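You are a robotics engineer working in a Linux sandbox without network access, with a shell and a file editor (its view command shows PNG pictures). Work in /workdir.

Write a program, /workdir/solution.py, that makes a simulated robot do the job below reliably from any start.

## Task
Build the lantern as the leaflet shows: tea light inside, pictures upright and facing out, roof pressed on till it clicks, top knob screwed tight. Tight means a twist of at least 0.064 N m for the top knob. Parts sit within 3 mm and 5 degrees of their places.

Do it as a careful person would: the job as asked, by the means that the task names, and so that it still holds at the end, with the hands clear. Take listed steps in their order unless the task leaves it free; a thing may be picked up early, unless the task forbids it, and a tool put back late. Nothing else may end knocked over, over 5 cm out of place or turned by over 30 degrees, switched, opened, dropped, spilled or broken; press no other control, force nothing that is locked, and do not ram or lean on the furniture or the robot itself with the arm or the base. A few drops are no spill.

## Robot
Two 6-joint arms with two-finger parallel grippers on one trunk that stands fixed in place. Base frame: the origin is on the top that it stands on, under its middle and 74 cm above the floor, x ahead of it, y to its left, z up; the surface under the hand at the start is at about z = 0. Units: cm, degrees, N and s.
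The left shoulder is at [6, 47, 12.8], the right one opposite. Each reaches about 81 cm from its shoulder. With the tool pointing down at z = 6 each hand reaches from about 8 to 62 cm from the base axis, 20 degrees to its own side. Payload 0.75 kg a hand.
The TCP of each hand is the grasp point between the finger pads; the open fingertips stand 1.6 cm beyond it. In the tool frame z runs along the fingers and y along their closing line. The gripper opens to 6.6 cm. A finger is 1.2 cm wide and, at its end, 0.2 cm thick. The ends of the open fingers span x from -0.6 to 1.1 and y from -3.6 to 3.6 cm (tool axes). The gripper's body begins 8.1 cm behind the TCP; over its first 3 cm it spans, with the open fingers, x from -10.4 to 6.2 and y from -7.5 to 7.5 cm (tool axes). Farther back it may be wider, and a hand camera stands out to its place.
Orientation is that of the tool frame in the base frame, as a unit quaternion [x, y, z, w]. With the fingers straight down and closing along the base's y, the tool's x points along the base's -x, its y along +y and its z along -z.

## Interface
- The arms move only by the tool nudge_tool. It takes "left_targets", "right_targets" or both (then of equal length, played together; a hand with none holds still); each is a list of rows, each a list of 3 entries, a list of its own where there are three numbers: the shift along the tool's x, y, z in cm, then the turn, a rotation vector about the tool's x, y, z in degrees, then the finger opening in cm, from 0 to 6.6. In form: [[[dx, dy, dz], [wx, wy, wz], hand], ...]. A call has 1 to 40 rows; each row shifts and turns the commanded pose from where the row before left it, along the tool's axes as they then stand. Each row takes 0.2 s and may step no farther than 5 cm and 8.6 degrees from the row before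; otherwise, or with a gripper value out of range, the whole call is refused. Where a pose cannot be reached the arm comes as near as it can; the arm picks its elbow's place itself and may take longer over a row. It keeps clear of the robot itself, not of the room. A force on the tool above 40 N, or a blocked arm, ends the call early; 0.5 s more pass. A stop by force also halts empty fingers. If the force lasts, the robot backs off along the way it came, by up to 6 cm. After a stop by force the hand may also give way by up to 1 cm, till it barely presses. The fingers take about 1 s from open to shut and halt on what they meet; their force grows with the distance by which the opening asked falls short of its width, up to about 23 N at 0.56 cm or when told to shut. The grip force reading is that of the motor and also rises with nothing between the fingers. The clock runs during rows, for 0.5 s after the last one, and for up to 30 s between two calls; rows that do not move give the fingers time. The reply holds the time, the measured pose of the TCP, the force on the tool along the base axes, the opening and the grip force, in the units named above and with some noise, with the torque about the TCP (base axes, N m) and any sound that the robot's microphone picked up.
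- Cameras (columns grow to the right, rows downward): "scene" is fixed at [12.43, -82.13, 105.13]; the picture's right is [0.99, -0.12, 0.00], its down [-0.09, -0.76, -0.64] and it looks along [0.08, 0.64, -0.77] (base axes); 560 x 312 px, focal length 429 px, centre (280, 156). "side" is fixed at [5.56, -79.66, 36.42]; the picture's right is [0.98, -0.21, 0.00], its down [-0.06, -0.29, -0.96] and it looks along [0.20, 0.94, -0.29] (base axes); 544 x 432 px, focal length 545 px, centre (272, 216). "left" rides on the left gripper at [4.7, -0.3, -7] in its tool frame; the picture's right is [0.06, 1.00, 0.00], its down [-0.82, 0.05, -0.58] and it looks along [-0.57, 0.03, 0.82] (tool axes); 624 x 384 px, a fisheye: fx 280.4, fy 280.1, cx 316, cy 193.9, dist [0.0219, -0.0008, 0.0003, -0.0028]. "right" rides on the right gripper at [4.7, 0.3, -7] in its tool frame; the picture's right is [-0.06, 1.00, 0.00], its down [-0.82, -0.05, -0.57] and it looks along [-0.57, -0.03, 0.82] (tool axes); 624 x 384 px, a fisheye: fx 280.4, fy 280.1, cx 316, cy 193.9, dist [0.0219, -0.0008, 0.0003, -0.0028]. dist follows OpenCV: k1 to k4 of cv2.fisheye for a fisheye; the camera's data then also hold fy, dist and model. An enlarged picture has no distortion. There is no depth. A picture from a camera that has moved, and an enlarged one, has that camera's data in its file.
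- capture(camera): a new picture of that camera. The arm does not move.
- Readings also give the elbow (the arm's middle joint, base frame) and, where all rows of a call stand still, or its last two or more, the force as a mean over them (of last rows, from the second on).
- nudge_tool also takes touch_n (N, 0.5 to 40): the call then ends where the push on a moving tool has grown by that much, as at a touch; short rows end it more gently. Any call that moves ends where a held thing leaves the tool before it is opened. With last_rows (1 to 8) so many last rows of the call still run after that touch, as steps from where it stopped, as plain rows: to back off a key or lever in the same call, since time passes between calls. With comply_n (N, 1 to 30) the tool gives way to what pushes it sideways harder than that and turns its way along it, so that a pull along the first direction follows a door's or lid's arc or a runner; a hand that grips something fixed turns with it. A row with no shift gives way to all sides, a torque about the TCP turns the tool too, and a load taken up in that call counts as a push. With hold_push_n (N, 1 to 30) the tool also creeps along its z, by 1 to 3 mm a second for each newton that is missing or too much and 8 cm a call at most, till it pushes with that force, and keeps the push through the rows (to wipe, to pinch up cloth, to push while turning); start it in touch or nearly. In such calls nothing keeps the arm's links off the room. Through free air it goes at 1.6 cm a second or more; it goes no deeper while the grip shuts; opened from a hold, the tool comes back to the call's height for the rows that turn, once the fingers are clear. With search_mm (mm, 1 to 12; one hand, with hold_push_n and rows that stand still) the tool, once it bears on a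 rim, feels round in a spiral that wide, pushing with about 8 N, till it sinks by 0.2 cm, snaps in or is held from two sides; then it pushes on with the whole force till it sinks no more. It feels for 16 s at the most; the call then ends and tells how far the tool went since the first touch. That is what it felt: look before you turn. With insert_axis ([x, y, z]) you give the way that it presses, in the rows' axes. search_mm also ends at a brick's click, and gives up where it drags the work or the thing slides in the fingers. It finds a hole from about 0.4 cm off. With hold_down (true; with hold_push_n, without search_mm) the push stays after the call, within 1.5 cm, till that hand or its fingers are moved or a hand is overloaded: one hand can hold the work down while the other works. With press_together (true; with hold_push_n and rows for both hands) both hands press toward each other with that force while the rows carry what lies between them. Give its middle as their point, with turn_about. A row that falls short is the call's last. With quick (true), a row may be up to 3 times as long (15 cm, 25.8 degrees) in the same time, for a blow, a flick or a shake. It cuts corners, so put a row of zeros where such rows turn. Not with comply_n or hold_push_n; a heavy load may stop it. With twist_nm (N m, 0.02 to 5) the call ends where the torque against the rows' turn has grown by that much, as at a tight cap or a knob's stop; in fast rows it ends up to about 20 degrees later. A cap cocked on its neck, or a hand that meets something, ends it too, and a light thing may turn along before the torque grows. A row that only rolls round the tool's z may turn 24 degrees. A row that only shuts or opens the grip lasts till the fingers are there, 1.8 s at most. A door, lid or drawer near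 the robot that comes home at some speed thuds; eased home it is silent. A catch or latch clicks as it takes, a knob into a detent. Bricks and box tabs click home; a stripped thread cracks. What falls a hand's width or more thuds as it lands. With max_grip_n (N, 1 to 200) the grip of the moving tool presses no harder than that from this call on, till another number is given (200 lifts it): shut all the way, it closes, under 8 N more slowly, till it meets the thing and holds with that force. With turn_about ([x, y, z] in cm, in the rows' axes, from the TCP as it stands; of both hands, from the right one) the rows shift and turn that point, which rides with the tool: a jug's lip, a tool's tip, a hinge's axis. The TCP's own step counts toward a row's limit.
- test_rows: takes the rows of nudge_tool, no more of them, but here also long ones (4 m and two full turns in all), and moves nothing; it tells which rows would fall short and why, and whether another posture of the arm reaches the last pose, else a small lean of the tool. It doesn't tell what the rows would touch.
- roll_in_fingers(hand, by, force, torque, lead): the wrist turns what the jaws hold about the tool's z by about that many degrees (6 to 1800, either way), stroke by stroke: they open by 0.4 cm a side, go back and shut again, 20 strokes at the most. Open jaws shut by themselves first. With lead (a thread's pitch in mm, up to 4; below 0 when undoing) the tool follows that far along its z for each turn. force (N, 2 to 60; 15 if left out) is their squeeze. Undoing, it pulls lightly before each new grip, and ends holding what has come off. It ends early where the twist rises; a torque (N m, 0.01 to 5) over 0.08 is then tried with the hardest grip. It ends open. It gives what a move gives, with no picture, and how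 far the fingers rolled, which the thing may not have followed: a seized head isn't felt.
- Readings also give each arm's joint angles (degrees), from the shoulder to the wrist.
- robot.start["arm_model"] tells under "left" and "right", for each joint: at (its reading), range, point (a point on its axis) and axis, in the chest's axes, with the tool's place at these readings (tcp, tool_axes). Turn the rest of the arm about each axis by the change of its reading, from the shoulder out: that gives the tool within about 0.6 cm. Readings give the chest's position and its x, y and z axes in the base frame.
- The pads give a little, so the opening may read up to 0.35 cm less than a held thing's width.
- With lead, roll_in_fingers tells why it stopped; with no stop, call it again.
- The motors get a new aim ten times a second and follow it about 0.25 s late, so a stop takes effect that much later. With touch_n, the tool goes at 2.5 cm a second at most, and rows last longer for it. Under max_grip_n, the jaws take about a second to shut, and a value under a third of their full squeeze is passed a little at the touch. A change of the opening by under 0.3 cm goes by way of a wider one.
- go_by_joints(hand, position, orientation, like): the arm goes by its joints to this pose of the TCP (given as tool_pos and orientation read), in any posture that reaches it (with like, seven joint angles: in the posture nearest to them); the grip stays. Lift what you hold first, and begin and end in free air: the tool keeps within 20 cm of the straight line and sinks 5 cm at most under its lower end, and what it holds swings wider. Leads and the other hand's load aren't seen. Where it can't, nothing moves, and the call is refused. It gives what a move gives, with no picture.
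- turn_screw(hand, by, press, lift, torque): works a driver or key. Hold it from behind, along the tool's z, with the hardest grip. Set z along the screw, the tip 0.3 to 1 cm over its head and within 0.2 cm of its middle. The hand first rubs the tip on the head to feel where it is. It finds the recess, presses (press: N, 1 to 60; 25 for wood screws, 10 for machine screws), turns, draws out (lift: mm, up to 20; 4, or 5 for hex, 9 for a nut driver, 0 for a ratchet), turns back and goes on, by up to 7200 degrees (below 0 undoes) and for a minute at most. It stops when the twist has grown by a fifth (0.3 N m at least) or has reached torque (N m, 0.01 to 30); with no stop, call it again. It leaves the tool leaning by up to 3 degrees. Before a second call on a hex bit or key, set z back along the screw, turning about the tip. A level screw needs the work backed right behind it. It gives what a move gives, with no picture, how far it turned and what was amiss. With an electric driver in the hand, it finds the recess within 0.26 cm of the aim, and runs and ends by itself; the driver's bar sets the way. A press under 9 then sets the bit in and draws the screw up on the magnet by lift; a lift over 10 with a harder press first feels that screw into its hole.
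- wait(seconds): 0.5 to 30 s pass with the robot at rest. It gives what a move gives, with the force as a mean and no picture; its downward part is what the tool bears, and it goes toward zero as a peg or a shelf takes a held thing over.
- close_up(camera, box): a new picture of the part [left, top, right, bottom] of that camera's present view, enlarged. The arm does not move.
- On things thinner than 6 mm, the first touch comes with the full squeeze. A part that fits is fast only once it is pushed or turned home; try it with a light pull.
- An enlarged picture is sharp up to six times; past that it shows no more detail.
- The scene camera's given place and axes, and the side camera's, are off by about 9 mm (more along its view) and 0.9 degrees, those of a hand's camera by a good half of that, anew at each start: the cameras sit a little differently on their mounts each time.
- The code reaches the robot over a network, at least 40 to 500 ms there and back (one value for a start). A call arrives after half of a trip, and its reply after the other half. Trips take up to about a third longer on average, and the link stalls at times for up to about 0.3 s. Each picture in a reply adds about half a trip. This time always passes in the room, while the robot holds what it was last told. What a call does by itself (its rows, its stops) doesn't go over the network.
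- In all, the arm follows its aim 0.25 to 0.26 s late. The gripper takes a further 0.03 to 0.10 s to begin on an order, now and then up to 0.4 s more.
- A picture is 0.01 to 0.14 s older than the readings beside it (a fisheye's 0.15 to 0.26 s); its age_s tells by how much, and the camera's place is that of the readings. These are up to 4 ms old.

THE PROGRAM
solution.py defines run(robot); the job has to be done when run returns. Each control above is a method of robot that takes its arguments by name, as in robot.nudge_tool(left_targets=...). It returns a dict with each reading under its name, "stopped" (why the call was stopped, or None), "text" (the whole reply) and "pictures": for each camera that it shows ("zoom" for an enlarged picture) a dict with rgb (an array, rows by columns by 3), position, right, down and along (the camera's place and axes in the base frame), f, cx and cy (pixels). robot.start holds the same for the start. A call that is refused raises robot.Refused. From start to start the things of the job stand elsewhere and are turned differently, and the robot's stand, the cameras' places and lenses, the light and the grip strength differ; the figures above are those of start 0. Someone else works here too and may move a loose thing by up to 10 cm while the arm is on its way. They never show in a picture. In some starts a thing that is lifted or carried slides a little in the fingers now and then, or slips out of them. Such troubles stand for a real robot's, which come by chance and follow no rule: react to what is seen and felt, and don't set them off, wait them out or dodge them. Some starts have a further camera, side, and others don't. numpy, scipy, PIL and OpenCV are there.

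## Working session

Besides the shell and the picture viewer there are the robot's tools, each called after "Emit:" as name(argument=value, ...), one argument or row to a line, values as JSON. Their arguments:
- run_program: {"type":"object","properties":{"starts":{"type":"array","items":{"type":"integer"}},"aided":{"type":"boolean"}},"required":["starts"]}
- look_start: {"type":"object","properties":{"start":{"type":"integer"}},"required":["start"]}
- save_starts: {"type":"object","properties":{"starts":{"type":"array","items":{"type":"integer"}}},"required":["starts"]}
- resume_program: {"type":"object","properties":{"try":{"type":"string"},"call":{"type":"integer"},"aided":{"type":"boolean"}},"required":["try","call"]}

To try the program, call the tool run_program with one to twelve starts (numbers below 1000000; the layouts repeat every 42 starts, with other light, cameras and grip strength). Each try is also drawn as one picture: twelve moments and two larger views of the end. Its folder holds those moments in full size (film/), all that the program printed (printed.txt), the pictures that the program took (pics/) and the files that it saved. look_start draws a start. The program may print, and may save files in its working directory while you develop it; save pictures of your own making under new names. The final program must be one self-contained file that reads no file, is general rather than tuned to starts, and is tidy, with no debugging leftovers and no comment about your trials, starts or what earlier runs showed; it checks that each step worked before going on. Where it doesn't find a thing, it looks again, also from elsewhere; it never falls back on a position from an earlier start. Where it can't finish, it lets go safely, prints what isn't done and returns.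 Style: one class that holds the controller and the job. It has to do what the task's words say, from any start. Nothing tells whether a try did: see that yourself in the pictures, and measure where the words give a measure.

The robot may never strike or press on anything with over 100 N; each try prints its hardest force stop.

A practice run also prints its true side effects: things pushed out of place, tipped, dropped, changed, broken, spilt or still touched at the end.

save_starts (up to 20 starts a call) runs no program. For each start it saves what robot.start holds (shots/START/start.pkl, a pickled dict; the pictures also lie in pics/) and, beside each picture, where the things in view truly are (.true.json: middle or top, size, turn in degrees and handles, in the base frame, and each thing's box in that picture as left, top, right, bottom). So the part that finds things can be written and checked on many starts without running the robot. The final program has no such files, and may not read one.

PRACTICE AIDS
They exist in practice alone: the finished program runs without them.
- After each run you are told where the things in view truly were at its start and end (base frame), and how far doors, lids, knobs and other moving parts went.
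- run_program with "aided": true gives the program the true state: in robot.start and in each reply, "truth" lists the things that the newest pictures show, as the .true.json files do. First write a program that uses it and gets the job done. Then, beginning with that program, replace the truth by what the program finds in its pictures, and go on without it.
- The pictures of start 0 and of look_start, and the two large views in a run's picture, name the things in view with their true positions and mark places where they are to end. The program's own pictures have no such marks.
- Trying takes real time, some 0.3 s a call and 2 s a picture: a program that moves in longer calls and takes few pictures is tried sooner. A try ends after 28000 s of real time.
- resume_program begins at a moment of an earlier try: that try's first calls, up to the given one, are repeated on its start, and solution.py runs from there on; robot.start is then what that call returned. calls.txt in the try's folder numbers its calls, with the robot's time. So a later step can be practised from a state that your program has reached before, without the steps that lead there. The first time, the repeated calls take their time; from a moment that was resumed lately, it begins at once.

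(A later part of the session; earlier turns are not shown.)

```bash
cd /workdir && sed -n 420,960p solution.py
```

```text
        twist = twist + tries[(score.mean(1) - 0.004 * unlikely).argmax()]
        span /= 5


def fine_fit(view, part, pose, others, prior, twist):
    """Twist that lays the part's edges on the picture's, its covariance and the share of them found."""
    stiffness = inv(prior)
    far = norm(apply(pose, part.middle) - view.pose[:3, 3])
    blur = max(0.8 * max(1, view.focal[0] / 600) ** 0.5, 0.028 * view.focal[0] / max(far, 10))
    for stage, width in enumerate(blur * np.array([6, 5, 4, 3, 2.5, 2, 1.5, 1.2, 1, 1, 1])):
        if stage % 4 == 0:
            edge = outline(view, part, pose @ exp(twist), others)
        border = edge.left != edge.right
        if border.sum() < part.fewest:
            return twist, prior, 0.0
        pixels, slopes = pixel_slopes(view, part, pose @ exp(twist), edge.points)
        slopes = np.einsum("nak,na->nk", slopes, edge.across)
        widths = np.minimum(width, blur + 1.5 * np.sqrt((slopes @ prior * slopes).sum(1)))
        offsets, weights = edge_peaks(view, edge, pixels, int(3 * width + 2))
        weights = weights * np.exp(-0.5 * (offsets / widths[:, None]) ** 2)
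        total = weights.sum(1) + 1e-9
        found = total / (total + 0.15)
        trust = found * np.where(border, 1, 0.4) / widths ** 2 * min(1, 120 / len(pixels))
        curvature = slopes.T @ (slopes * trust[:, None]) + stiffness
        pull = slopes.T @ (trust * (weights * offsets).sum(1) / total) - stiffness @ twist
        twist = twist + np.linalg.solve(curvature, pull)
    return twist, inv(curvature), found[border].mean() / 0.88


def fit(view, part, pose, others, prior):
    """The better of two fine fits: one begun where the colours suggest, one at the expected pose."""
    start = rough_fit(view, part, pose, others, prior)
    fits = [fine_fit(view, part, pose, others, prior, start)]
    if fits[0][2] < 0.85 and start.any():
        fits.append(fine_fit(view, part, pose, others, prior, np.zeros(6)))
    return max(fits, key=lambda found: found[2] - 0.004 * found[0] @ np.linalg.solve(prior, found[0]))


# ---------------------------------------------------------------- the controller and the job

JOINTS = [0, 1, 3, 4, 5, 6]
# Standard deviations: joint offsets, sag under load, play in the joints, camera mount.
PLAY = np.array([0.35, 0.5, 0.6, 0.7, 0.7, 0.6]) * DEG
ARM_DOUBT = np.r_[np.array([1.2, 1, 1, 2.5, 1.8, 2.5]) * DEG, [0.8 * DEG] * 6, PLAY, [0.45] * 3, [0.4 * DEG] * 3]
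OPEN, SHUT = 6.6, 0.0
# The upward force that a freely sinking hand reads (N), and how a blocked one's grows at most (N per cm).
DRAG, STIFFNESS = 3.5, 18.0


def doubt(*deviations):
    """Covariance of a pose from its standard deviations in cm and degrees."""
    return np.diag(np.array(deviations) * [1, 1, 1, DEG, DEG, DEG]) ** 2


# A fit farther than this from what the filter expects (squared standard deviations) is not believed.
GATE = 22
# How a thing may slide between the pads, in tool axes at the fingertips.
SLIDE = doubt(0.4, 0.05, 0.5, 1.5, 8, 1.5)
PANEL_SEATS = [turn(z=yaw) @ shift(GROOVE, 0, FLOOR) for yaw in QUARTERS]
ROOF_SEAT, KNOB_SEAT = 9.2, 13.7
# How far the hand sinks for each turn of the knob: ahead of the thread, so that it presses lightly.
FEED = 0.24
# The fingers widen more on one side: at this lean they pass midway between the posts (degrees).
FINGER_LEAN = 5
# The wrist turns the knob from this far before its middle position to this far past it (degrees).
STROKE = 135
# Twists that count as tight (N m), in a single reading and in a mean: over what is asked, for their noise.
TIGHT_ONCE, TIGHT_MEAN = 0.17, 0.1
# Where the left hand looks from (x, y, z, yaw); the right one mirrors it.
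LOOKOUTS = ((14, 14, 25, -20), (26, 16, 22, -95), (28, 26, 23, -145), (16, 28, 26, -15),
            (20, 26, 24, 175), (24, 34, 24, 50), (16, 14, 24, -130), (28, 14, 22, 10))
# How far back from a place and at what lean a hand sees it between its fingers.
STANDPOINTS = ((11, 5), (20, 20), (28, 30))


class LanternBuilder:
    """The controller and the job; build() works through the leaflet's steps and checks each of them."""

    def __init__(self, robot):
        self.robot = robot
        self.cov = np.zeros((0, 0))
        self.things, self.twists = [], []
        self.surveyed = self.clicked = self.tight = False
        self.screwer, self.setbacks = None, 0
        self.arms = [self.add_arm(name) for name in ("left", "right")]
        # width: across the grip; mouth: height over its seat at which it begins to enter;
        # pinch: where on the fingers and how high on the thing it is gripped; spins: yaws that suit the grip.
        self.frame = self.add("frame", FRAME)
        self.racks = [self.add("rack", FULL_RACK) for _ in range(2)]
        self.panels = [self.add("panel", PANEL, width=0.3, mouth=POST_TOP - FLOOR) for _ in range(4)]
        self.light = self.add("tea light", LIGHT, width=3.7, mouth=0.7, pinch=[0.35, 1.05], spins=range(0, 360, 15))
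        self.roof = self.add("roof", ROOF, width=2.96, mouth=0.6, pinch=[0.35, 3.0], spins=QUARTERS)
        self.knob = self.add("top knob", KNOB, width=2.58, mouth=1.0, pinch=[0.1, 0.3], spins=range(0, 360, 15))
        self.leaflet = self.add("leaflet", LEAFLET)
        self.body = [Record(model=TRUNK, pose=np.eye(4))] + [
            Record(model=COLUMN, pose=shift(*arm.points[1, :2])) for arm in self.arms]
        self.read(robot.start)
        self.first_cov = self.cov.copy()
        for arm in self.arms:
            side = np.sign(arm.points[1, 1])
            arm.aim, arm.home = arm.read, self.posture(arm, shift(24, side * 38, 28) @ downward(-side * 25))

    # ------------------------------------------------------------ the filter

    def grow(self, deviations):
        size = len(self.cov)
        self.cov = np.pad(self.cov, (0, len(deviations)))
        self.cov[size:, size:] = np.diag(np.square(deviations))
        return slice(size, len(self.cov))

    def add_arm(self, name):
        start = self.robot.start
        data = start["arm_model"][name]
        chest = rigid(start["chest position"], Rotation.from_matrix(np.transpose(start["chest axes"])))
        axes = np.array(data["axis"])[JOINTS] @ chest[:3, :3].T
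        tool = chest @ rigid(data["tcp"], Rotation.from_matrix(np.transpose(data["tool_axes"])))
        view = make_view(start["pictures"][name], np.ones(3, np.float32))
        zero, mount = np.array(data["at"])[JOINTS] * DEG, inv(tool) @ view.pose
        return Record(name=name, zero=zero, angles=zero, limits=np.array(data["range"])[JOINTS].T * DEG,
                      points=apply(chest, np.array(data["point"])[JOINTS]), tool=tool,
                      axes=axes / norm(axes, axis=1, keepdims=True), errors=np.zeros((3, 6)),
                      mount=mount, first_mount=mount, gain=view.gain, index=self.grow(ARM_DOUBT),
                      sense=np.sign(axes[5] @ tool[:3, 2]), grip=OPEN, load=None, lens=None)

    def add(self, name, part, **facts):
        """A thing to keep track of: goal is its place in the frame's axes, seat the same once it sits there."""
        thing = Record(name=name, model=part, pose=None, origin=None, holder=None, in_hand=None,
                       goal=None, seat=None, index=self.grow(np.ones(6)), **facts)
        self.things.append(thing)
        return thing

    def reset(self):
        """Forgets all that the pictures have shown."""
        self.cov = self.first_cov.copy()
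        for arm in self.arms:
            arm.errors, arm.mount = np.zeros((3, 6)), arm.first_mount
        for thing in self.things:
            thing.pose, thing.evidence = None, 0.0
        for rack in self.racks:
            rack.model = FULL_RACK
        self.refresh()

    def known(self, *without):
        return [t for t in self.things if t.pose is not None and not any(t is w for w in without)]

    def other(self, arm):
        return self.arms[arm is self.arms[0]]

    @staticmethod
    def slip(arm, angles):
        """What the true joint angles have beyond the read ones."""
        offset, sag, play = arm.errors
        return offset + sag * levers(arm, angles) + play

    def refresh(self):
        for arm in self.arms:
            arm.pose, arm.twists, _ = forward(arm, arm.angles + self.slip(arm, arm.angles))
            if arm.load:
                arm.load.pose = arm.pose @ arm.load.in_hand

    def read(self, reply):
        """Takes in a reply's readings; what is known of the play fades as the joints move."""
        for arm in self.arms:
            arm.read = rigid(reply[arm.name + "_tool_pos"], Rotation.from_quat(reply[arm.name + "_orientation"]))
            rough = np.array(reply[arm.name + "_joint angles"])[JOINTS] * DEG
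            angles = inverse(arm, arm.read, rough)
            angles = rough if angles is None else angles
            kept = np.exp(-norm(angles - arm.angles) / (40 * DEG))
            play = slice(arm.index.start + 12, arm.index.start + 18)
            arm.errors[2] *= kept
            self.cov[play] *= kept
            self.cov[:, play] *= kept
            self.cov[play, play] += np.diag((1 - kept ** 2) * PLAY ** 2)
            arm.angles, arm.opening = angles, reply[arm.name + "_opening"]
            arm.push = reply[arm.name + "_wrist_force"][2]
        self.listen(reply)
        self.refresh()

    def listen(self, reply):
        """Keeps track of the roof's catch, which snaps as it takes and pops as it lets go."""
        for sounds in re.findall("heard.*", reply["text"]):
            for sound in re.findall("snap|pop", sounds):
                self.clicked = sound == "snap"

    def adjust(self, step):
        for arm in self.arms:
            arm.errors += step[arm.index][:18].reshape(3, 6)
            arm.mount = arm.mount @ exp(step[arm.index][18:])
        for thing in self.known():
            if thing.holder:
                thing.in_hand = thing.in_hand @ exp(step[thing.index])
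            else:
                thing.pose = thing.pose @ exp(step[thing.index])
        self.refresh()

    def put(self, thing, pose, spread, base=None):
        """Sets a thing's pose anew, with its doubt counted from the base thing's pose if given."""
        thing.pose = pose
        if thing.holder:
            thing.in_hand = inv(thing.holder.pose) @ pose
        link = np.zeros((6, len(self.cov))) if base is None else adjoint(inv(pose)) @ self.motion(base)
        shared = link @ self.cov
        self.cov[thing.index], self.cov[:, thing.index] = shared, shared.T
        self.cov[thing.index, thing.index] = shared @ link.T + spread

    def loosen(self, thing, spread):
        self.cov[thing.index, thing.index] += spread

    def spin(self, thing, yaw):
        """Turns the axes of a symmetric thing about its upright."""
        back = adjoint(turn(z=-yaw))
        thing.pose = thing.pose @ turn(z=yaw)
        self.cov[thing.index] = back @ self.cov[thing.index]
        self.cov[:, thing.index] = self.cov[:, thing.index] @ back.T

    def arm_motion(self, arm, camera=False):
        """How the tool or its camera moves in the base frame with the filter's state."""
        slopes = np.zeros((6, len(self.cov)))
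        slopes[:, arm.index] = np.c_[arm.twists, arm.twists * levers(arm, arm.angles), arm.twists,
                                     adjoint(arm.pose @ arm.mount) * camera]
        return slopes

    def motion(self, thing):
        slopes = self.arm_motion(thing.holder) if thing.holder else np.zeros((6, len(self.cov)))
        if thing.index:
            slopes[:, thing.index] = adjoint(thing.pose)
        return slopes

    # ------------------------------------------------------------ looking

    def look(self, arm, points=None, margin=25):
        """A picture from a hand's camera: all of its view, or enlarged around the points."""
        if points is None:
            reply = self.robot.capture(camera=arm.name)
        else:
            arm.lens.pose = arm.pose @ arm.mount
            pixels = np.clip(project(arm.lens, points), 0, arm.lens.size)
            far = norm(points.mean(0) - arm.lens.pose[:3, 3])
            half = np.clip(max(np.ptp(pixels, axis=0).max() / 2 + margin, 2000 / far), 55, 170)
            middle = np.clip((pixels.min(0) + pixels.max(0)) / 2, half, arm.lens.size - half)
            frame = [int(v) for v in np.r_[middle - half, middle + half]]
            reply = self.robot.close_up(camera=arm.name, box=frame)
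        self.listen(reply)
        view = make_view(reply["pictures"][arm.name if points is None else "zoom"], arm.gain)
        view.arm, view.pose, arm.gain = arm, arm.pose @ arm.mount, view.gain
        if points is None:
            arm.lens = Record(focal=view.focal, centre=view.centre, fisheye=view.fisheye, size=view.size)
        return view

    def scenery(self, view, thing):
        """All that may hide the thing or lie behind it."""
        masks = [Record(model=MASKS[side], pose=arm.pose @ shift(y=side * arm.opening / 2))
                 for arm in self.arms for side in (1, -1)]
        masks.append(Record(model=HAND_MASK, pose=self.other(view.arm).pose))
        return self.known(thing) + self.body + masks

    def match(self, view, thing, least=0.5, wider=None, others=None):
        """Fits the thing to the view and updates the filter if enough of its edges are found.

        wider is a doubt that the thing is granted on top where it then fits much better.
        """
        arm = view.arm

        def relative():
            view.pose = arm.pose @ arm.mount
            return inv(view.pose) @ (thing.pose if thing.index else arm.pose)

        def likely_fit(prior):
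            twist, left, support = fit(view, thing.model, thing.pose, others, prior)
            return twist, left, support * (twist @ np.linalg.solve(prior, twist) < GATE)

        seen = relative()
        slopes = adjoint(inv(thing.pose)) @ (self.motion(thing) - self.arm_motion(arm, camera=True))
        grain = norm(seen[:3, 3]) / min(view.focal[0], 900)
        noise = doubt(*[0.005 + 0.25 * grain] * 3, *[0.05 + 1.5 * grain] * 3)
        prior = slopes @ self.cov @ slopes.T + noise
        others = self.scenery(view, thing) if others is None else others
        twist, left, support = likely_fit(prior)
        if wider is not None and support < 0.85:
            second = likely_fit(prior + wider)
            if second[2] > max(support + 0.12, 0.6):
                self.loosen(thing, wider)
                (twist, left, support), prior = second, prior + wider
        if support < least:
            return False
        gain = self.cov @ slopes.T @ inv(prior)
        goal = seen @ exp((prior - noise) @ np.linalg.solve(prior, twist))
        for _ in range(3):
            self.adjust(gain @ log(inv(relative()) @ goal))
        relative()
        self.cov -= gain @ (prior - left) @ gain.T
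        self.cov = (self.cov + self.cov.T) / 2
        return True

    def match_fingers(self, view):
        """Finds where the camera sits from the outline of its own fingers."""
        arm = view.arm
        part = model(*[((FINGER + [0, arm.opening / 2, 0]) * [1, side, 1], BLACK) for side in (1, -1)])
        ends = part.points[:, 2] > -2
        part.points, part.runs, part.front, part.back = (
            values[ends] for values in (part.points, part.runs, part.front, part.back))
        return self.match(view, Record(model=part, pose=arm.pose, holder=arm, index=None), 0.6, others=[])

    def in_sight(self, view, thing, points):
        """Which of a thing's points nothing else hides in the view."""
        sights = points - view.pose[:3, 3]
        far = norm(sights, axis=1)
        return cast(self.scenery(view, thing), view.pose[:3, 3], sights / far[:, None])[0] > far

    def discover(self, view, thing, least):
        """Spots a thing that stands on the bench and confirms it by its edges."""
        for score, pose in spot([view], thing.model):
            shown = self.in_sight(view, thing, apply(pose, thing.model.probes[0][1] * [1, 1, 0])).mean()
            if min(score, shown - 0.15) >= least and norm((pose - view.pose)[:3, 3]) < 55:
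                self.put(thing, pose, doubt(1.5, 1.5, 0.02, 0.1, 0.1, 7 if len(thing.model.yaws) > 1 else 0.1))
                if self.match(view, thing, 0.6):
                    return True
                thing.pose = None
        return False

    def read_picture(self, view, panel):
        """Looks closely at the panel's near face, if it shows, for more than smooth shading.

        The evidence adds up over the views, and the model is turned so that the picture faces +x.
        """
        eye = apply(inv(panel.pose), view.pose[:3, 3]) - [0, 0, 5]
        if abs(eye[0]) < 0.15 * norm(eye) or self.in_sight(view, panel, apply(panel.pose, FACE)).mean() < 0.7:
            return
        view = self.look(view.arm, apply(panel.pose, PANEL.corners))
        found = self.match(view, panel, 0.6)
        points = apply(panel.pose, FACE)
        shades = lookup(view.tones[..., 0], project(view, points), np.nan)
        clear = self.in_sight(view, panel, points) & np.isfinite(shades)
        if found and clear.mean() > 0.65:
            _, y, z = FACE[clear].T
            smooth = np.c_[np.ones_like(y), y, z, y * z, z * z]
            detail = shades[clear] - smooth @ np.linalg.lstsq(smooth, shades[clear], rcond=None)[0]
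            contrast = np.percentile(abs(detail), 85)
            panel.evidence += np.sign(eye[0]) * np.clip((contrast - 0.08) / 0.04, -1, 1)
            if panel.evidence < 0:
                panel.evidence *= -1
                self.spin(panel, 180)

    def take_stock(self, arm):
        """Looks from where the hand is: refines what is known and searches for the rest."""
        view = self.look(arm)
        if not arm.load:
            self.match_fingers(view)
        if self.frame.pose is None:
            view.framed = self.discover(view, self.frame, 0.3)
        else:
            view.framed = self.match(view, self.frame, 0.55)
        for rack in self.racks:
            if rack.pose is not None:
                self.match(view, rack, 0.55)
        for rack, panels in zip(self.racks, (self.panels[:2], self.panels[2:])):
            if rack.pose is None and self.discover(view, rack, 0.4):
                rack.model = RACK
                for panel, slot in zip(panels, SLOTS):
                    self.put(panel, rack.pose @ slot, doubt(0.05, 0.5, 0.03, 0.2, 1, 0.3), rack)
        for panel in self.panels:
            if panel.pose is not None and panel.seat is None and self.match(view, panel, 0.55):
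                if not self.surveyed and panel.evidence < 1.8:
                    self.read_picture(view, panel)
        for thing, least in ((self.roof, 0.45), (self.knob, 0.55), (self.light, 0.6)):
            if thing.pose is None:
                self.discover(view, thing, least)
        return view

    # ------------------------------------------------------------ moving

    def posture(self, arm, pose, seed=None):
        """Read joint angles that truly put the tool at the pose, or None if out of range."""
        if seed is None:
            wrist = apply(pose, np.array([0, 0, -20.0])) - arm.points[1]
            ahead = arm.points[4] - arm.points[1]
            swing = np.angle(complex(*wrist[:2]) / complex(*ahead[:2])) * arm.axes[0, 2]
            if norm(wrist) > 60.2 or norm(wrist[:2]) < 9:
                return None
            seed = np.r_[arm.zero[0] + swing, np.array([10, 80, 0, 80, 0]) * DEG]
            facing = inv(forward(arm, seed)[0]) @ pose
            seed[5] = arm.sense * np.arctan2(facing[1, 0] - facing[0, 1], facing[0, 0] + facing[1, 1])
        angles = inverse(arm, pose, seed)
        if angles is None:
            return None
        angles = angles - self.slip(arm, angles - self.slip(arm, angles))
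        angles[5] = (angles[5] + np.pi) % (2 * np.pi) - np.pi
        return angles

    @staticmethod
    def strain(arm, angles):
        """A posture's cost: nought when at ease, growing toward the limits, infinite beyond."""
        if angles is None:
            return np.inf
        low, high = arm.limits / DEG
        low[2:5], high[3] = (26, -100, 12), 100
        room = np.minimum(angles / DEG - low, high - angles / DEG) - 4
        if room.min() < 0:
            return np.inf
        return (np.maximum(0, 1 - room / [10, 10, 25, 40, 15, 15]) ** 2) @ [1, 1, 4, 1, 1, 1]

    def balls(self, arm, angles, opening):
        """Spheres that cover the hand and the forearm in a posture."""
        pose, _, joints = forward(arm, angles + self.slip(arm, angles))
        finger = FINGER_BALLS + [0, opening / 2, 0, 0]
        balls = np.r_[finger, finger * [1, -1, 1, 1], HAND_BALLS]
        forearm = np.linspace(joints[4], joints[2], 6)[1:]
        return pose, np.r_[np.c_[apply(pose, balls[:, :3]), balls[:, 3]], np.c_[forearm, [4.5] * 5]]

    def gap(self, balls, *without):
        """Least distance from the spheres to the things and the robot's fixed parts."""
        things = [thing for thing in self.known(*without) if not thing.holder]
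        return min((distance(thing, balls[:, :3]) - balls[:, 3]).min() for thing in things + self.body)

    @staticmethod
    def apart(balls, others):
        return (norm(balls[:, None, :3] - others[:, :3], axis=2) - balls[:, 3:] - others[:, 3]).min()

    def send(self, arm, aims, stride=2.5, rest=1):
        """Leads the arm's aim through read poses in straight pieces."""
        rows, ends, aim = [], [], arm.aim
        for goal in aims:
            step = log(inv(aim) @ goal)
            for left in range(int(max(norm(step[:3]) / stride, norm(step[3:]) / (7 * DEG))) + 1, 0, -1):
                step = log(inv(aim) @ goal) / left
                aim = aim @ exp(step)
                rows.append([step[:3].tolist(), (step[3:] / DEG).tolist(), arm.grip])
                ends.append(aim)
        rows += [[[0, 0, 0], [0, 0, 0], arm.grip]] * rest
        ends += [aim] * rest
        for first in range(0, len(rows), 40):
            reply = self.robot.nudge_tool(**{arm.name + "_targets": rows[first:first + 40]})
            self.read(reply)
            arm.aim = ends[:first + 40][-1]
            halted = reply["stopped"] or "out of reach" in reply["text"] or norm((arm.aim - arm.read)[:3, 3]) > 3.5
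            if halted:
                arm.aim = arm.read
            if arm.load and arm.grip == SHUT and not self.holds(arm, arm.load):
                lost = self.unload(arm)
                self.forget(lost)
                raise RuntimeError(f"the {lost.name} left the fingers")
            if halted:
                raise RuntimeError(f"the {arm.name} arm was stopped")
        return reply

    @staticmethod
    def holds(arm, thing):
        return max(thing.width - 0.6, 0.11) < arm.opening < thing.width + 0.3

    @staticmethod
    def unload(arm):
        thing = arm.load
        arm.load = thing.holder = None
        return thing

    def forget(self, thing):
        """Gives up what was known of a thing's place; a panel is expected where it was taken."""
        if thing.model is PANEL:
            self.put(thing, thing.origin, doubt(0.3, 0.7, 0.1, 1, 2, 1))
        else:
            thing.origin, thing.pose, thing.seat = thing.pose, None, None

    def move(self, arm, pose):
        """Goes straight to a pose nearby, allowing for how far the arm now trails its aim."""
        angles = self.posture(arm, pose, arm.angles)
        if angles is None:
            raise RuntimeError(f"the {arm.name} arm can't reach")
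        return self.send(arm, [forward(arm, angles)[0] @ inv(arm.read) @ arm.aim])

    def clearance(self, arm, angles):
        """How far the arm and its load keep from the bench and all on it, and from the other arm."""
        partner = self.other(arm)
        pose, balls = self.balls(arm, angles, arm.opening)
        if arm.load:
            corners = apply(pose @ arm.load.in_hand, arm.load.model.corners)
            balls = np.r_[np.c_[corners, np.zeros(len(corners))], balls]
        return (min(self.gap(balls), (balls[:, 2] - balls[:, 3]).min()),
                self.apart(balls, self.balls(partner, partner.angles, partner.opening)[1]))

    def route(self, arm, angles):
        """The lowest arc through the joints to a posture that keeps clear, and what room it has to spare."""
        shares = np.linspace(0, 1, int(np.abs(angles - arm.angles).max() / (5 * DEG)) + 6)
        best = None
        for lift in (0, 5, 10, 16, 24, 34):
            arc = np.outer(np.sin(np.pi * shares) ** 0.7, [0, -lift, 0, 0, 0.6 * lift, 0]) * DEG
            path = np.clip(arm.angles + np.outer(shares, angles - arm.angles) + arc, *(arm.limits + [[0.03], [-0.03]]))
            gaps, aparts = np.transpose([self.clearance(arm, step) for step in path])
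            spare = min((gaps - np.interp(shares, (0, 0.3, 0.7, 1), np.minimum(3, (gaps[0], 3, 3, gaps[-1])))).min(),
                        (aparts - np.interp(shares, (0, 0.3, 0.7, 1), (min(4, aparts[0]), 4, 4, 3))).min())
            if best is None or spare > best[1] + 0.2:
                best = path[1:], spare
            if spare > -0.4:
                break
        return best

    def travel(self, arm, angles):
        """Goes to a posture through free air; the other arm makes way if it has to."""
        if angles is None:
            raise RuntimeError(f"the {arm.name} arm can't reach")
        path, spare = self.route(arm, angles)
        partner = self.other(arm)
        if spare < -0.4 and not partner.load and angles is not arm.home:
            self.park(partner)
            path, spare = self.route(arm, angles)
        self.send(arm, [shift(z=0.3) @ forward(arm, step)[0] for step in path], stride=3.5, rest=2)

    def park(self, arm):
        if np.abs(arm.angles - arm.home).max() > 8 * DEG:
            self.travel(arm, arm.home)

    def set_grip(self, arm, opening):
        arm.grip = opening
        self.send(arm, [], rest=3)

    @staticmethod
    def offset(arm, anchor, target):
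        """Twist from the target to the anchor, a pose that rides with the tool."""
        return log(inv(target) @ arm.pose @ anchor)

    def steer(self, arm, anchor, target, rise, gain=0.6):
        """One step up or down that also brings the anchor nearer to the target's upright."""
        offset = self.offset(arm, anchor, target)
        aim = offset * (1 - gain)
        aim[2] = offset[2] + rise
        self.move(arm, target @ exp(aim) @ inv(anchor))

    def lower(self, arm, anchor, target, goal, step, force=12):
        """Steers the anchor down to a height over the target; False if that force is met before."""
        missing, height = 0.0, self.offset(arm, anchor, target)[2]
        while height > goal + 0.05:
            fall = np.clip(0.6 * (height - goal), 0.2, step)
            self.steer(arm, anchor, target, -fall, 0.6 if missing < 0.15 else 0.2)
            before, height = height, self.offset(arm, anchor, target)[2]
            missing = 0 if before - height > 0.6 * fall else missing + fall - before + height
            if missing > 0.25 and arm.push > force:
                return False
        return True

    def climb(self, arm, anchor, target, goal, step):
        """Steers the anchor up till it is at least so high over the target."""
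        while self.offset(arm, anchor, target)[2] < goal:
```

```bash
cd /workdir && sed -n 960,1494p solution.py
```

```text
        while self.offset(arm, anchor, target)[2] < goal:
            self.steer(arm, anchor, target, step)

    def ease(self, arm):
        """Takes the push off the hand without lifting it."""
        for _ in range(3):
            if arm.push > 0.5:
                self.send(arm, [shift(z=(arm.push + 1.5) / STIFFNESS) @ arm.aim])

    # ------------------------------------------------------------ planning

    def effort(self, arm, poses, opening, *touched):
        """Cost of taking the hand through the poses: strained postures and want of clearance."""
        cost, angles = 0.0, None
        for pose in poses:
            angles = self.posture(arm, pose, angles)
            cost += self.strain(arm, angles)
            if cost == np.inf:
                break
            cost += 5 * max(0, 0.8 - self.gap(self.balls(arm, angles, opening)[1], *touched)) ** 2
        return cost

    def vantage(self, arm, target, poses, facing=None):
        """A posture from which the arm sees the target, clear of the other hand now and at its poses.

        A panel, whose face looks along facing, is best seen aslant and steeply, against the bench.
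        """
        worker = self.other(arm)
        postures = [worker.angles] + [self.posture(worker, pose) for pose in poses]
        busy = [self.balls(worker, angles, 3)[1] for angles in postures if angles is not None]
        everywhere = np.concatenate(busy)
        choices, steep = [], 28 if facing is None else 40
        for yaw, far, pitch, lean in product(range(0, 360, 15), (22, 25, 29, 34, 40), (18, 28, 40), (10, 25, 40)):
            sight = (turn(z=yaw) @ turn(y=pitch))[:3, 0]
            slant = 0 if facing is None else abs(turn(z=yaw)[:3, 0] @ facing) - 0.72
            choices.append((far / 6 + abs(pitch - steep) / 12 + abs(55 - lean - pitch) / 40 + 12 * slant ** 2,
                            shift(*(target - far * sight)) @ downward(yaw, lean) @ shift(*-arm.mount[:3, 3])))
        best = np.inf, None
        for cost, pose in sorted(choices, key=lambda choice: choice[0]):
            if cost > best[0]:
                break
            eye = apply(pose, arm.mount[:3, 3])
            sights = np.c_[np.linspace(eye, target, 8)[:-2], np.linspace(1, 2.5, 6)]
            hand = np.c_[apply(pose, HAND_BALLS[:, :3]), HAND_BALLS[:, 3]]
            if self.apart(hand, everywhere) < 3 or self.apart(sights, busy[0]) < 0 or self.gap(sights[:4]) < 0:
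                continue
            angles = self.posture(arm, pose)
            cost += self.strain(arm, angles)
            if cost < best[0]:
                balls = self.balls(arm, angles, OPEN)[1]
                if min(self.gap(balls), self.apart(balls, everywhere)) > 3:
                    best = cost, angles
        return best[1]

    def panel_plan(self):
        """(panel, arm, grip, seat) for the panel to be set next, out of the easiest sharing of all."""
        panels = [panel for panel in self.panels if panel.seat is None]
        seats = [seat for seat in PANEL_SEATS if not any(panel.seat is seat for panel in self.panels)]
        table = {}
        for arm, side, lean in product(self.arms, (-90, 90), (0, 8, 16, 24, 32)):
            grip = shift(0, -np.sign(side) * 1.0, PANEL_HEIGHT - 1.5) @ downward(side, lean) @ shift(*-PINCH)
            takes = [self.effort(arm, [shift(z=z) @ panel.pose @ grip for z in (4, 0)], 2, *self.panels)
                     for panel in panels]
            gives = [self.effort(arm, [self.frame.pose @ shift(z=9.5) @ seat @ grip], 0.3) for seat in seats]
            for (i, take), (j, give) in product(enumerate(takes), enumerate(gives)):
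                cost = 0.4 * take + give + (lean / 20) ** 2 + 1
                if (i, j) not in table or cost < table[i, j][0]:
                    table[i, j] = min(cost, 1e3), arm, grip
        order = min(permutations(range(len(seats))), key=lambda o: sum(table[pair][0] for pair in enumerate(o)))
        i, j = min(enumerate(order), key=lambda pair: table[pair][0])
        return panels[i], *table[i, j][1:], seats[j]

    def loose_plan(self, thing, places, hover, touched, leans):
        """The easiest way to bring a thing from the bench to one of the places."""
        best = Record(cost=np.inf)
        for arm, lean in product(self.arms, leans):
            grip = self.top_grip(thing, lean)
            give, place = min((self.effort(arm, [shift(z=z) @ place @ grip for z in (hover, 0)], thing.width,
                                           thing, *touched) + (lean / 18) ** 2, i) for i, place in enumerate(places))
            if give < best.cost:
                take, yaw = self.easiest_take(arm, thing, thing.pose, grip)
                if take + give < best.cost:
                    best = Record(cost=take + give, arm=arm, grip=grip, yaw=yaw, place=place)
        return best

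    @staticmethod
    def top_grip(thing, lean):
        along, height = thing.pinch
        return shift(z=height + abs(lean) / 100) @ downward(0, lean) @ shift(-along, 0, -PINCH[2])

    def easiest_take(self, arm, thing, pose, grip):
        """(cost, yaw) of the best turn of the grip about a thing that stands at the pose."""
        return min((self.effort(arm, [shift(z=z) @ pose @ turn(z=yaw) @ grip for z in (6, 0)],
                                thing.width + 2.2, thing), yaw) for yaw in thing.spins)

    def free_spot(self, thing):
        """The clear place on the bench where both hands get at the thing most easily."""
        def cost(place):
            room = self.gap(np.array([[*place[:2, 3], 1, thing.model.radius]]), thing)
            if room < 2:
                return np.inf
            takes = [self.easiest_take(arm, thing, place, self.top_grip(thing, 0))[0] for arm in self.arms]
            return sum(takes) - 0.2 * min(room, 6) + 0.01 * norm((place - thing.pose)[:2, 3])

        return min((shift(*point) for point in box(range(8, 38, 3), range(-9, 10, 3), [0])), key=cost)

    @staticmethod
    def hover(thing, seat):
        """Height over its seat at which a carried thing clears the lantern."""
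        return max(thing.mouth, POST_TOP - seat[2, 3]) + 2.5

    def lantern(self):
        return [self.frame] + [thing for thing in self.things if thing.seat is not None]

    # ------------------------------------------------------------ finding

    def lookouts(self):
        return [(arm, shift(x, side * y, z) @ downward(side * yaw, -5))
                for x, y, z, yaw in LOOKOUTS for arm, side in zip(self.arms, (1, -1))]

    def look_out(self, arm, pose):
        angles = self.posture(arm, pose)
        arm.grip = OPEN
        self.travel(arm, angles)
        return self.take_stock(arm)

    def look_at(self, place, arms, yaws=range(0, 360, 45)):
        """Takes stock from the easiest pose that shows the place between the fingers, if any is in reach."""
        ways = []
        for arm, yaw, (back, lean) in product(arms, yaws, STANDPOINTS):
            pose = place @ turn(z=yaw) @ shift(-back, 0, 22) @ downward(0, lean)
            reach = norm((pose[:3, 3] - arm.points[1])[:2])
            cost = self.effort(arm, [pose], OPEN) + abs(reach - 28) / 100 + lean / 6
            ways.append((cost, arm, pose))
        cost, arm, pose = min(ways, key=lambda way: way[0])
        return self.look_out(arm, pose) if cost < np.inf else None

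    def survey(self):
        """Looks over the bench from both hands till the frame, the racks and the pictures are made out."""
        self.reset()
        lookouts = self.lookouts()[0:8:2] + self.lookouts()[1:8:2]
        shots = [(self.look_out(arm, pose), arm.angles)
                 for arm, pose in lookouts[self.setbacks:] + lookouts[:self.setbacks]]
        for view, angles in shots:
            view.pose = forward(view.arm, angles + self.slip(view.arm, angles))[0] @ view.arm.mount
        for _, place in spot([view for view, _ in shots], LEAFLET)[:1]:
            self.put(self.leaflet, place, doubt(1, 1, 0.02, 0.1, 0.1, 2))
        for thing in [self.frame] + self.racks:
            self.find(thing)
        for arm in self.arms:
            views = (self.look_at(self.frame.pose, [arm], yaws) for yaws in (QUARTERS, range(45, 360, 90)))
            if not any(view and view.framed for view in views):
                raise RuntimeError(f"the {arm.name} hand does not see the frame where it should be")
        for slant, panel in product((0, 25, -25), self.panels):
            if panel.evidence < 0.8:
                self.look_at(panel.pose, self.arms, (slant, slant + 180))
        if min(panel.evidence for panel in self.panels) < 0.8:
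            raise RuntimeError("the panels' pictures can't be made out")
        self.surveyed = True

    def find(self, thing):
        """Searches for a thing: where it was last, where the scene camera shows its colours, then all over."""
        if thing.pose is None and thing.origin is not None:
            self.look_at(shift(*thing.origin[:2, 3]), self.arms)
        if thing.pose is None:
            scene = make_view(self.robot.capture(camera="scene")["pictures"]["scene"], np.ones(3, np.float32))
            for _, place in spot([scene], thing.model)[:2]:
                if thing.pose is None:
                    self.look_at(place, self.arms)
        for arm, pose in self.lookouts()[::-1]:
            if thing.pose is None:
                self.look_out(arm, pose)
        if thing.pose is None:
            raise RuntimeError(f"the {thing.name} can't be found")

    # ------------------------------------------------------------ handling

    def grasp(self, arm, thing, grip):
        """Takes the thing with the tool at grip (in the thing's axes), looking on the way down."""
        arm.grip = min(thing.width + 2.2, OPEN)
        self.park(self.other(arm))
        self.travel(arm, self.posture(arm, shift(z=6) @ thing.pose @ grip))
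        for height in (3.5, 1.5, 0):
            thing.origin = thing.pose
            view = self.look(arm, apply(thing.pose, thing.model.corners))
            self.loosen(thing, doubt(0.1, 0.1, 0, 0, 0, 0.5))
            if not self.match(view, thing, 0.45, doubt(1, 1, 0, 0, 0, 8)):
                self.forget(thing)
                raise RuntimeError(f"the {thing.name} is not where it was")
            for rack in self.racks:
                self.match(view, rack)
            self.lower(arm, inv(grip), thing.pose, height, 2)
        self.set_grip(arm, SHUT)
        if not self.holds(arm, thing):
            self.set_grip(arm, thing.width + 2.2)
            self.forget(thing)
            raise RuntimeError(f"the fingers missed the {thing.name}")
        arm.load, thing.holder, thing.origin = thing, arm, thing.pose
        held = inv(arm.pose) @ thing.pose
        self.put(thing, arm.pose @ shift(y=-held[1, 3]) @ held, doubt(0.1, 0.1, 0.1, 1.5, 1.5, 1.5))
        self.lift(arm, 11 if self.over_lantern(arm) else 5)

    def over_lantern(self, arm):
        return self.frame.pose is not None and norm((arm.pose - self.frame.pose)[:2, 3]) < 7

    def lift(self, arm, height):
        start = arm.pose
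        upright = shift(*start[:3, 3])
        for rise in (1.0, height - 1.0):
            self.steer(arm, inv(start) @ upright, upright, rise)

    def release(self, arm, room):
        """Opens the fingers by so much and leaves the thing where it was held."""
        self.ease(arm)
        pose, thing = arm.load.pose, self.unload(arm)
        self.put(thing, pose, doubt(0.15, 0.15, 0.2, 1.5, 1.5, 1.5), self.frame)
        self.set_grip(arm, thing.width + room)

    def set_down(self, arm, place):
        """Stands the held thing at a place on the bench or in a rack."""
        thing = arm.load
        self.travel(arm, self.posture(arm, shift(z=4) @ place @ inv(thing.in_hand)))
        view = self.look(arm, apply(thing.pose, thing.model.corners), 80)
        for rack in self.racks:
            self.match(view, rack)
        self.match(view, thing, wider=self.slide(thing))
        self.lower(arm, thing.in_hand, place, 2.2, 1)
        self.lower(arm, thing.in_hand, place, -1, 0.3, 8)
        self.release(arm, 2)
        self.put(thing, place, doubt(0.5, 0.5, 0.02, 0.1, 0.1, 3))
        self.lift(arm, 6)

    def fetch(self, thing, seats, leans):
        """Takes a loose thing in a hand that reaches one of its seats, by way of the other if need be."""
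        def plan():
            return self.loose_plan(thing, [self.frame.pose @ seat for seat in seats],
                                   self.hover(thing, seats[0]), self.lantern(), leans)

        def take(way):
            self.spin(thing, way.yaw)
            self.grasp(way.arm, thing, way.grip)

        self.find(thing)
        direct = plan()
        if direct.cost > 2.6:
            place = self.free_spot(thing)
            places = [place @ turn(z=yaw) for yaw in range(0, 360, 30)]
            relay = self.loose_plan(thing, places, 4, [], (0, 10, -10, 20, -20, 30, -30))
            if relay.cost + 1 < direct.cost:
                take(relay)
                self.set_down(relay.arm, places[relay.place])
                direct = plan()
        if direct.cost == np.inf:
            raise RuntimeError(f"the {thing.name} is out of reach")
        take(direct)
        thing.goal = seats[direct.place]

    @staticmethod
    def slide(thing):
        """How far the thing may have moved by itself: between the fingers, or when let go."""
        if not thing.holder:
            return doubt(0.3, 0.3, 0.3, 3, 3, 3)
        link = adjoint(inv(thing.in_hand) @ shift(*PINCH))
        return link @ SLIDE @ link.T

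    def watch(self, arm, thing):
        """Measures the thing and the lantern from both hands; False if neither finds the thing."""
        self.loosen(thing, doubt(0.02, 0.02, 0.02, 0.2, 0.2, 0.2))
        self.loosen(self.frame, doubt(0.01, 0.01, 0, 0, 0, 0.05))
        lantern = apply(self.frame.pose, LANTERN)
        seen = framed = False
        for camera, part in ((arm, np.zeros((1, 3))), (self.other(arm), thing.model.corners)):
            view = self.look(camera, np.r_[lantern, apply(thing.pose, part)], 10)
            framed |= self.match(view, self.frame, wider=doubt(0.2, 0.2, 0.1, 1, 1, 2))
            if thing is self.knob:
                framed |= self.match(view, self.roof)
            settled = seen and thing is self.light
            seen |= self.match(view, thing, wider=None if settled else self.slide(thing))
        if not framed:
            for camera in self.arms:
                self.loosen(camera, np.diag(ARM_DOUBT / 3) ** 2)
            raise RuntimeError("the frame can't be seen in its place")
        return seen

    def carry(self, thing, rolls=(0,)):
        """Brings the held thing over its seat and the other hand's camera to where it sees both."""
        arm, watcher = thing.holder, self.other(thing.holder)
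        target = self.frame.pose @ thing.goal
        poses = [target @ shift(z=z) @ inv(thing.in_hand) @ turn(z=roll)
                 for roll in rolls for z in (self.hover(thing, thing.goal), thing.mouth, 0)]
        self.travel(arm, self.posture(arm, poses[0]))
        watcher.grip = OPEN
        self.travel(watcher, self.vantage(watcher, apply(target, np.array([0, 0, thing.mouth])), poses,
                                          target[:3, 0] if thing.model is PANEL else None))
        self.watch(arm, thing)
        return arm

    def line_up(self, arm, seat):
        """Holds the thing just over the mouth of its seat, until a new look agrees."""
        thing = arm.load
        for _ in range(5):
            self.lower(arm, thing.in_hand, self.frame.pose @ seat, thing.mouth + 0.9, 2)
            seen = self.watch(arm, thing)
            offset = self.offset(arm, thing.in_hand, self.frame.pose @ seat)
            if not seen:
                self.loosen(thing, self.slide(thing))
            elif norm(offset[:2]) < 0.35 and norm(offset[3:]) < 2.5 * DEG:
                return
            self.steer(arm, thing.in_hand, self.frame.pose @ seat, thing.mouth + 1.5 - offset[2], 0.9)

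    def enter(self, arm, depth, force):
        """Lets the held thing down till it is seen so deep in its seat or clicks, lifting it where it catches."""
        thing, self.clicked = arm.load, False
        for attempt in range(12):
            trial = thing.goal @ turn(z=137 * attempt) @ shift(0.03 * attempt ** 0.5) @ turn(z=-137 * attempt)
            self.line_up(arm, trial)
            sunk = self.lower(arm, thing.in_hand, self.frame.pose @ trial, thing.mouth - depth, 0.3, force)
            if thing is self.roof and self.clicked:
                return
            if sunk and self.watch(arm, thing):
                offset = self.offset(arm, thing.in_hand, self.frame.pose @ thing.goal)
                if offset[2] < thing.mouth - depth / 2 and norm(offset[:2]) < 0.4:
                    return
            self.steer(arm, thing.in_hand, self.frame.pose @ trial, 1.6, 0)
            self.climb(arm, thing.in_hand, self.frame.pose @ trial, thing.mouth + 2, 1)
        self.set_down(arm, thing.origin)
        raise RuntimeError(f"the {thing.name} does not go in")

    def leave(self, arm, room, rise):
        """Lets go of the thing in its seat, draws the hand up and checks that the thing has stayed."""
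        thing = arm.load

        def expect_seated():
            self.put(thing, self.frame.pose @ thing.goal, doubt(0.08, 0.08, 0.06, 0.4, 0.4, 0.4), self.frame)

        self.release(arm, room)
        self.lift(arm, rise)
        for _ in range(2):
            expect_seated()
            seen = self.watch(arm, thing)
            offset = log(inv(self.frame.pose @ thing.goal) @ thing.pose)
            if seen and norm(offset[:3]) < 0.6 and norm(offset[3:5]) < 5 * DEG:
                thing.seat = thing.goal
                expect_seated()
                return
        if not seen:
            self.forget(thing)
        raise RuntimeError(f"the {thing.name} has not stayed in its seat")

    def roll(self, arm, angle, sink=0.0):
        """Turns the wrist about the fingers, or about what they hold."""
        pivot = shift(*arm.load.in_hand[:2, 3]) if arm.load else np.eye(4)
        aim = shift(z=-sink) @ arm.aim @ pivot
        return self.send(arm, [aim @ turn(z=share * angle) @ inv(pivot) for share in (0.5, 1)])

    def screw(self, arm, angle):
        """Turns the knob on by the angle and notes the twist against it.

        The hand sinks with the thread, since a pull on the knob would undo the roof's catch.
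        """
        reply = self.roll(arm, angle, FEED * angle / 360)
        self.twists.append(-arm.read[:3, 2] @ reply[arm.name + "_wrist_torque"])

    def catch_thread(self, arm):
        """Turns the held knob on the stud, centred and lightly pressed; True once it has sunk into the thread."""
        knob = self.knob
        self.line_up(arm, knob.goal)
        seat = self.roof.pose @ inv(self.roof.seat) @ knob.goal
        self.lower(arm, knob.in_hand, seat, 0.9, 0.25, 8)
        for yaw in range(30, 2 * STROKE + 1, 30):
            self.screw(arm, 30)
            loose = self.thread_left() > 0.85
            if loose or arm.push < DRAG:
                self.steer(arm, knob.in_hand, seat @ turn(z=-yaw), -0.15 * (arm.push < 10), 0.5 * loose)
        if self.watch(arm, knob) and self.thread_left() < 0.88:
            return True
        self.roll(arm, -2 * STROKE, -0.3)
        self.steer(arm, knob.in_hand, seat, 1.6, 0)
        return False

    def stroke(self, arm):
        """Turns the knob as far as the wrist goes; True if a high twist ends that early."""
        self.set_grip(arm, SHUT)
        brisk, stiff = 30 if self.thread_left() > 0.45 else 8, False
        while self.clicked and not stiff and self.holds(arm, self.knob):
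            room = STROKE - arm.sense * arm.angles[5] / DEG
            if room < 3:
                break
            self.screw(arm, min(room, 1.5 if self.recent_twists()[-3:].max() > 0.055 else brisk))
            twists = self.recent_twists()
            stiff = twists[-1] > TIGHT_ONCE or twists.mean() > TIGHT_MEAN
        self.set_grip(arm, 4)
        return stiff

    def wind_back(self, arm):
        """Lifts the open fingers clear of the roof's boss and turns them back, measuring the knob on the way."""
        self.climb(arm, *self.over_roof(arm, 0, 1), 5.7, 0.5)
        for share in (0.5, 1):
            self.roll(arm, share * (-STROKE - arm.sense * arm.angles[5] / DEG))
            self.loosen(self.knob, doubt(0, 0, 0.1, 0, 0, 0))
            if not self.watch(arm, self.knob):
                self.forget(self.knob)
                raise RuntimeError("the top knob has come off")

    def recent_twists(self):
        """What the last twists have had beyond the wrist's own friction."""
        return np.array(self.twists[-10:]) - np.median(self.twists)

    def thread_left(self):
        return (inv(self.roof.pose) @ self.knob.pose)[2, 3] - (KNOB_SEAT - ROOF_SEAT)

    def over_roof(self, arm, along, spacing):
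        """(anchor, target) that put the fingers upright on the roof's middle, at the nearest yaw in that spacing."""
        facing = inv(self.roof.pose) @ arm.pose
        yaw = spacing * round(np.arctan2(-facing[0, 1], facing[1, 1]) / DEG / spacing)
        return shift(along, 0, PINCH[2]) @ inv(downward(yaw)), self.roof.pose

    def press_roof(self, arm):
        """Presses the roof home again, with the fingertips on both sides of its boss."""
        anchor, target = self.over_roof(arm, PINCH[0], 90)
        self.steer(arm, anchor, target, 1.2, 1)
        self.watch(arm, self.knob)
        self.lower(arm, anchor, target, 3.1, 1)
        for _ in range(12):
            if not self.clicked:
                self.send(arm, [shift(z=-0.25) @ arm.aim])
        self.lift(arm, 5)

    def back_off(self, arm):
        """Draws the hand straight up, clear of whatever it was at, and has a look."""
        if not arm.load and arm.grip == SHUT:
            self.set_grip(arm, min(arm.opening + 1.4, OPEN))
        for _ in range(6):
            if self.clearance(arm, arm.angles)[0] < 2.5 or arm.pose[2, 3] < 10:
                self.lift(arm, 2)
        if not arm.load:
            self.take_stock(arm)

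    # ------------------------------------------------------------ the job

    def set_light(self):
        if not self.light.holder:
            self.fetch(self.light, [shift(z=FLOOR) @ turn(z=yaw) for yaw in QUARTERS], [FINGER_LEAN])
        arm = self.carry(self.light)
        self.enter(arm, 0.4, 8)
        self.lower(arm, self.light.in_hand, self.frame.pose @ self.light.goal, 0, 0.3, 7)
        self.leave(arm, 2, 11)

    def set_panel(self):
        panel = next((panel for panel in self.panels if panel.holder), None)
        if panel is None:
            panel, arm, grip, panel.goal = self.panel_plan()
            self.grasp(arm, panel, grip)
        arm = self.carry(panel)
        self.enter(arm, 0.6, 10)
        self.lower(arm, panel.in_hand, self.frame.pose @ panel.goal, 0.1, 0.8, 13)
        if self.offset(arm, panel.in_hand, self.frame.pose @ panel.goal)[2] > 1.3:
            raise RuntimeError("the panel sticks in its grooves")
        self.leave(arm, 1.4, 5)

    def set_roof(self):
        if not self.roof.holder:
            self.fetch(self.roof, [shift(z=ROOF_SEAT) @ turn(z=yaw) for yaw in QUARTERS], (0, -10, 10, -20, 20))
        arm = self.carry(self.roof)
        self.enter(arm, 3, 20)
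        self.leave(arm, 1.6, 6)

    def set_knob(self):
        """Stands the knob on the roof's stud and gives it its first turn."""
        knob = self.knob
        if not knob.holder:
            self.fetch(knob, [shift(z=KNOB_SEAT) @ turn(z=yaw) for yaw in QUARTERS], [0])
        angles = self.posture(knob.holder, self.frame.pose @ knob.goal @ inv(knob.in_hand))
        if angles is not None:
            knob.goal = knob.goal @ turn(z=knob.holder.sense * angles[5] / DEG + STROKE)
        arm = self.screwer = self.carry(knob, range(0, 2 * STROKE + 1, 45))
        if not any(self.catch_thread(arm) for _ in range(3)):
            raise RuntimeError("the top knob does not catch the thread")
        pose = knob.pose
        self.put(self.unload(arm), pose, doubt(0.1, 0.1, 0.15, 1, 1, 0.1), self.roof)
        knob.seat = knob.goal
        self.set_grip(arm, 4)

    def tighten(self):
        """Screws the knob down stroke by stroke, till it is felt to be tight and seen to be home."""
        arm, stiff = self.screwer, 0
        for _ in range(20):
            if not self.clicked:
                self.press_roof(arm)
            self.wind_back(arm)
            self.tight = stiff > 0 and self.thread_left() < (0.27 if stiff == 1 else 0.36)
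            if self.tight and self.clicked:
                self.lift(arm, 6)
                return
            if stiff > 2:
                break
            if stiff:
                self.twists += [np.median(self.twists)] * 10
            self.lower(arm, *self.over_roof(arm, 0, 1), 5.2, 0.6)
            stiff = stiff + 1 if self.stroke(arm) else 0
        raise RuntimeError("the top knob does not screw home")

    def steps_left(self):
        return [(name, step) for name, step, done in (
            ("survey", self.survey, self.surveyed),
            ("tea light", self.set_light, self.light.seat is not None),
            *[("panel", self.set_panel, panel.seat is not None) for panel in self.panels],
            ("roof", self.set_roof, self.roof.seat is not None),
            ("top knob", self.set_knob, self.knob.seat is not None),
            ("tightening", self.tighten, self.tight and self.clicked)) if not done]

    def attempt(self, step, *arguments):
        try:
            step(*arguments)
        except (RuntimeError, np.linalg.LinAlgError, self.robot.Refused) as trouble:
            print("Setback:", trouble)
            return False
        return True

    def build(self):
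        while self.steps_left() and self.setbacks < 8:
            if not self.attempt(self.steps_left()[0][1]):
                self.setbacks += 1
                for arm in self.arms:
                    self.attempt(self.back_off, arm)
        for arm in self.arms:
            if arm.load:
                self.attempt(self.set_down, arm, arm.load.origin)
            self.attempt(self.park, arm)
        left = [name for name, _ in self.steps_left()]
        print("Not done: " + ", ".join(left) if left else "The lantern is built.")


def run(robot):
    LanternBuilder(robot).build()
```

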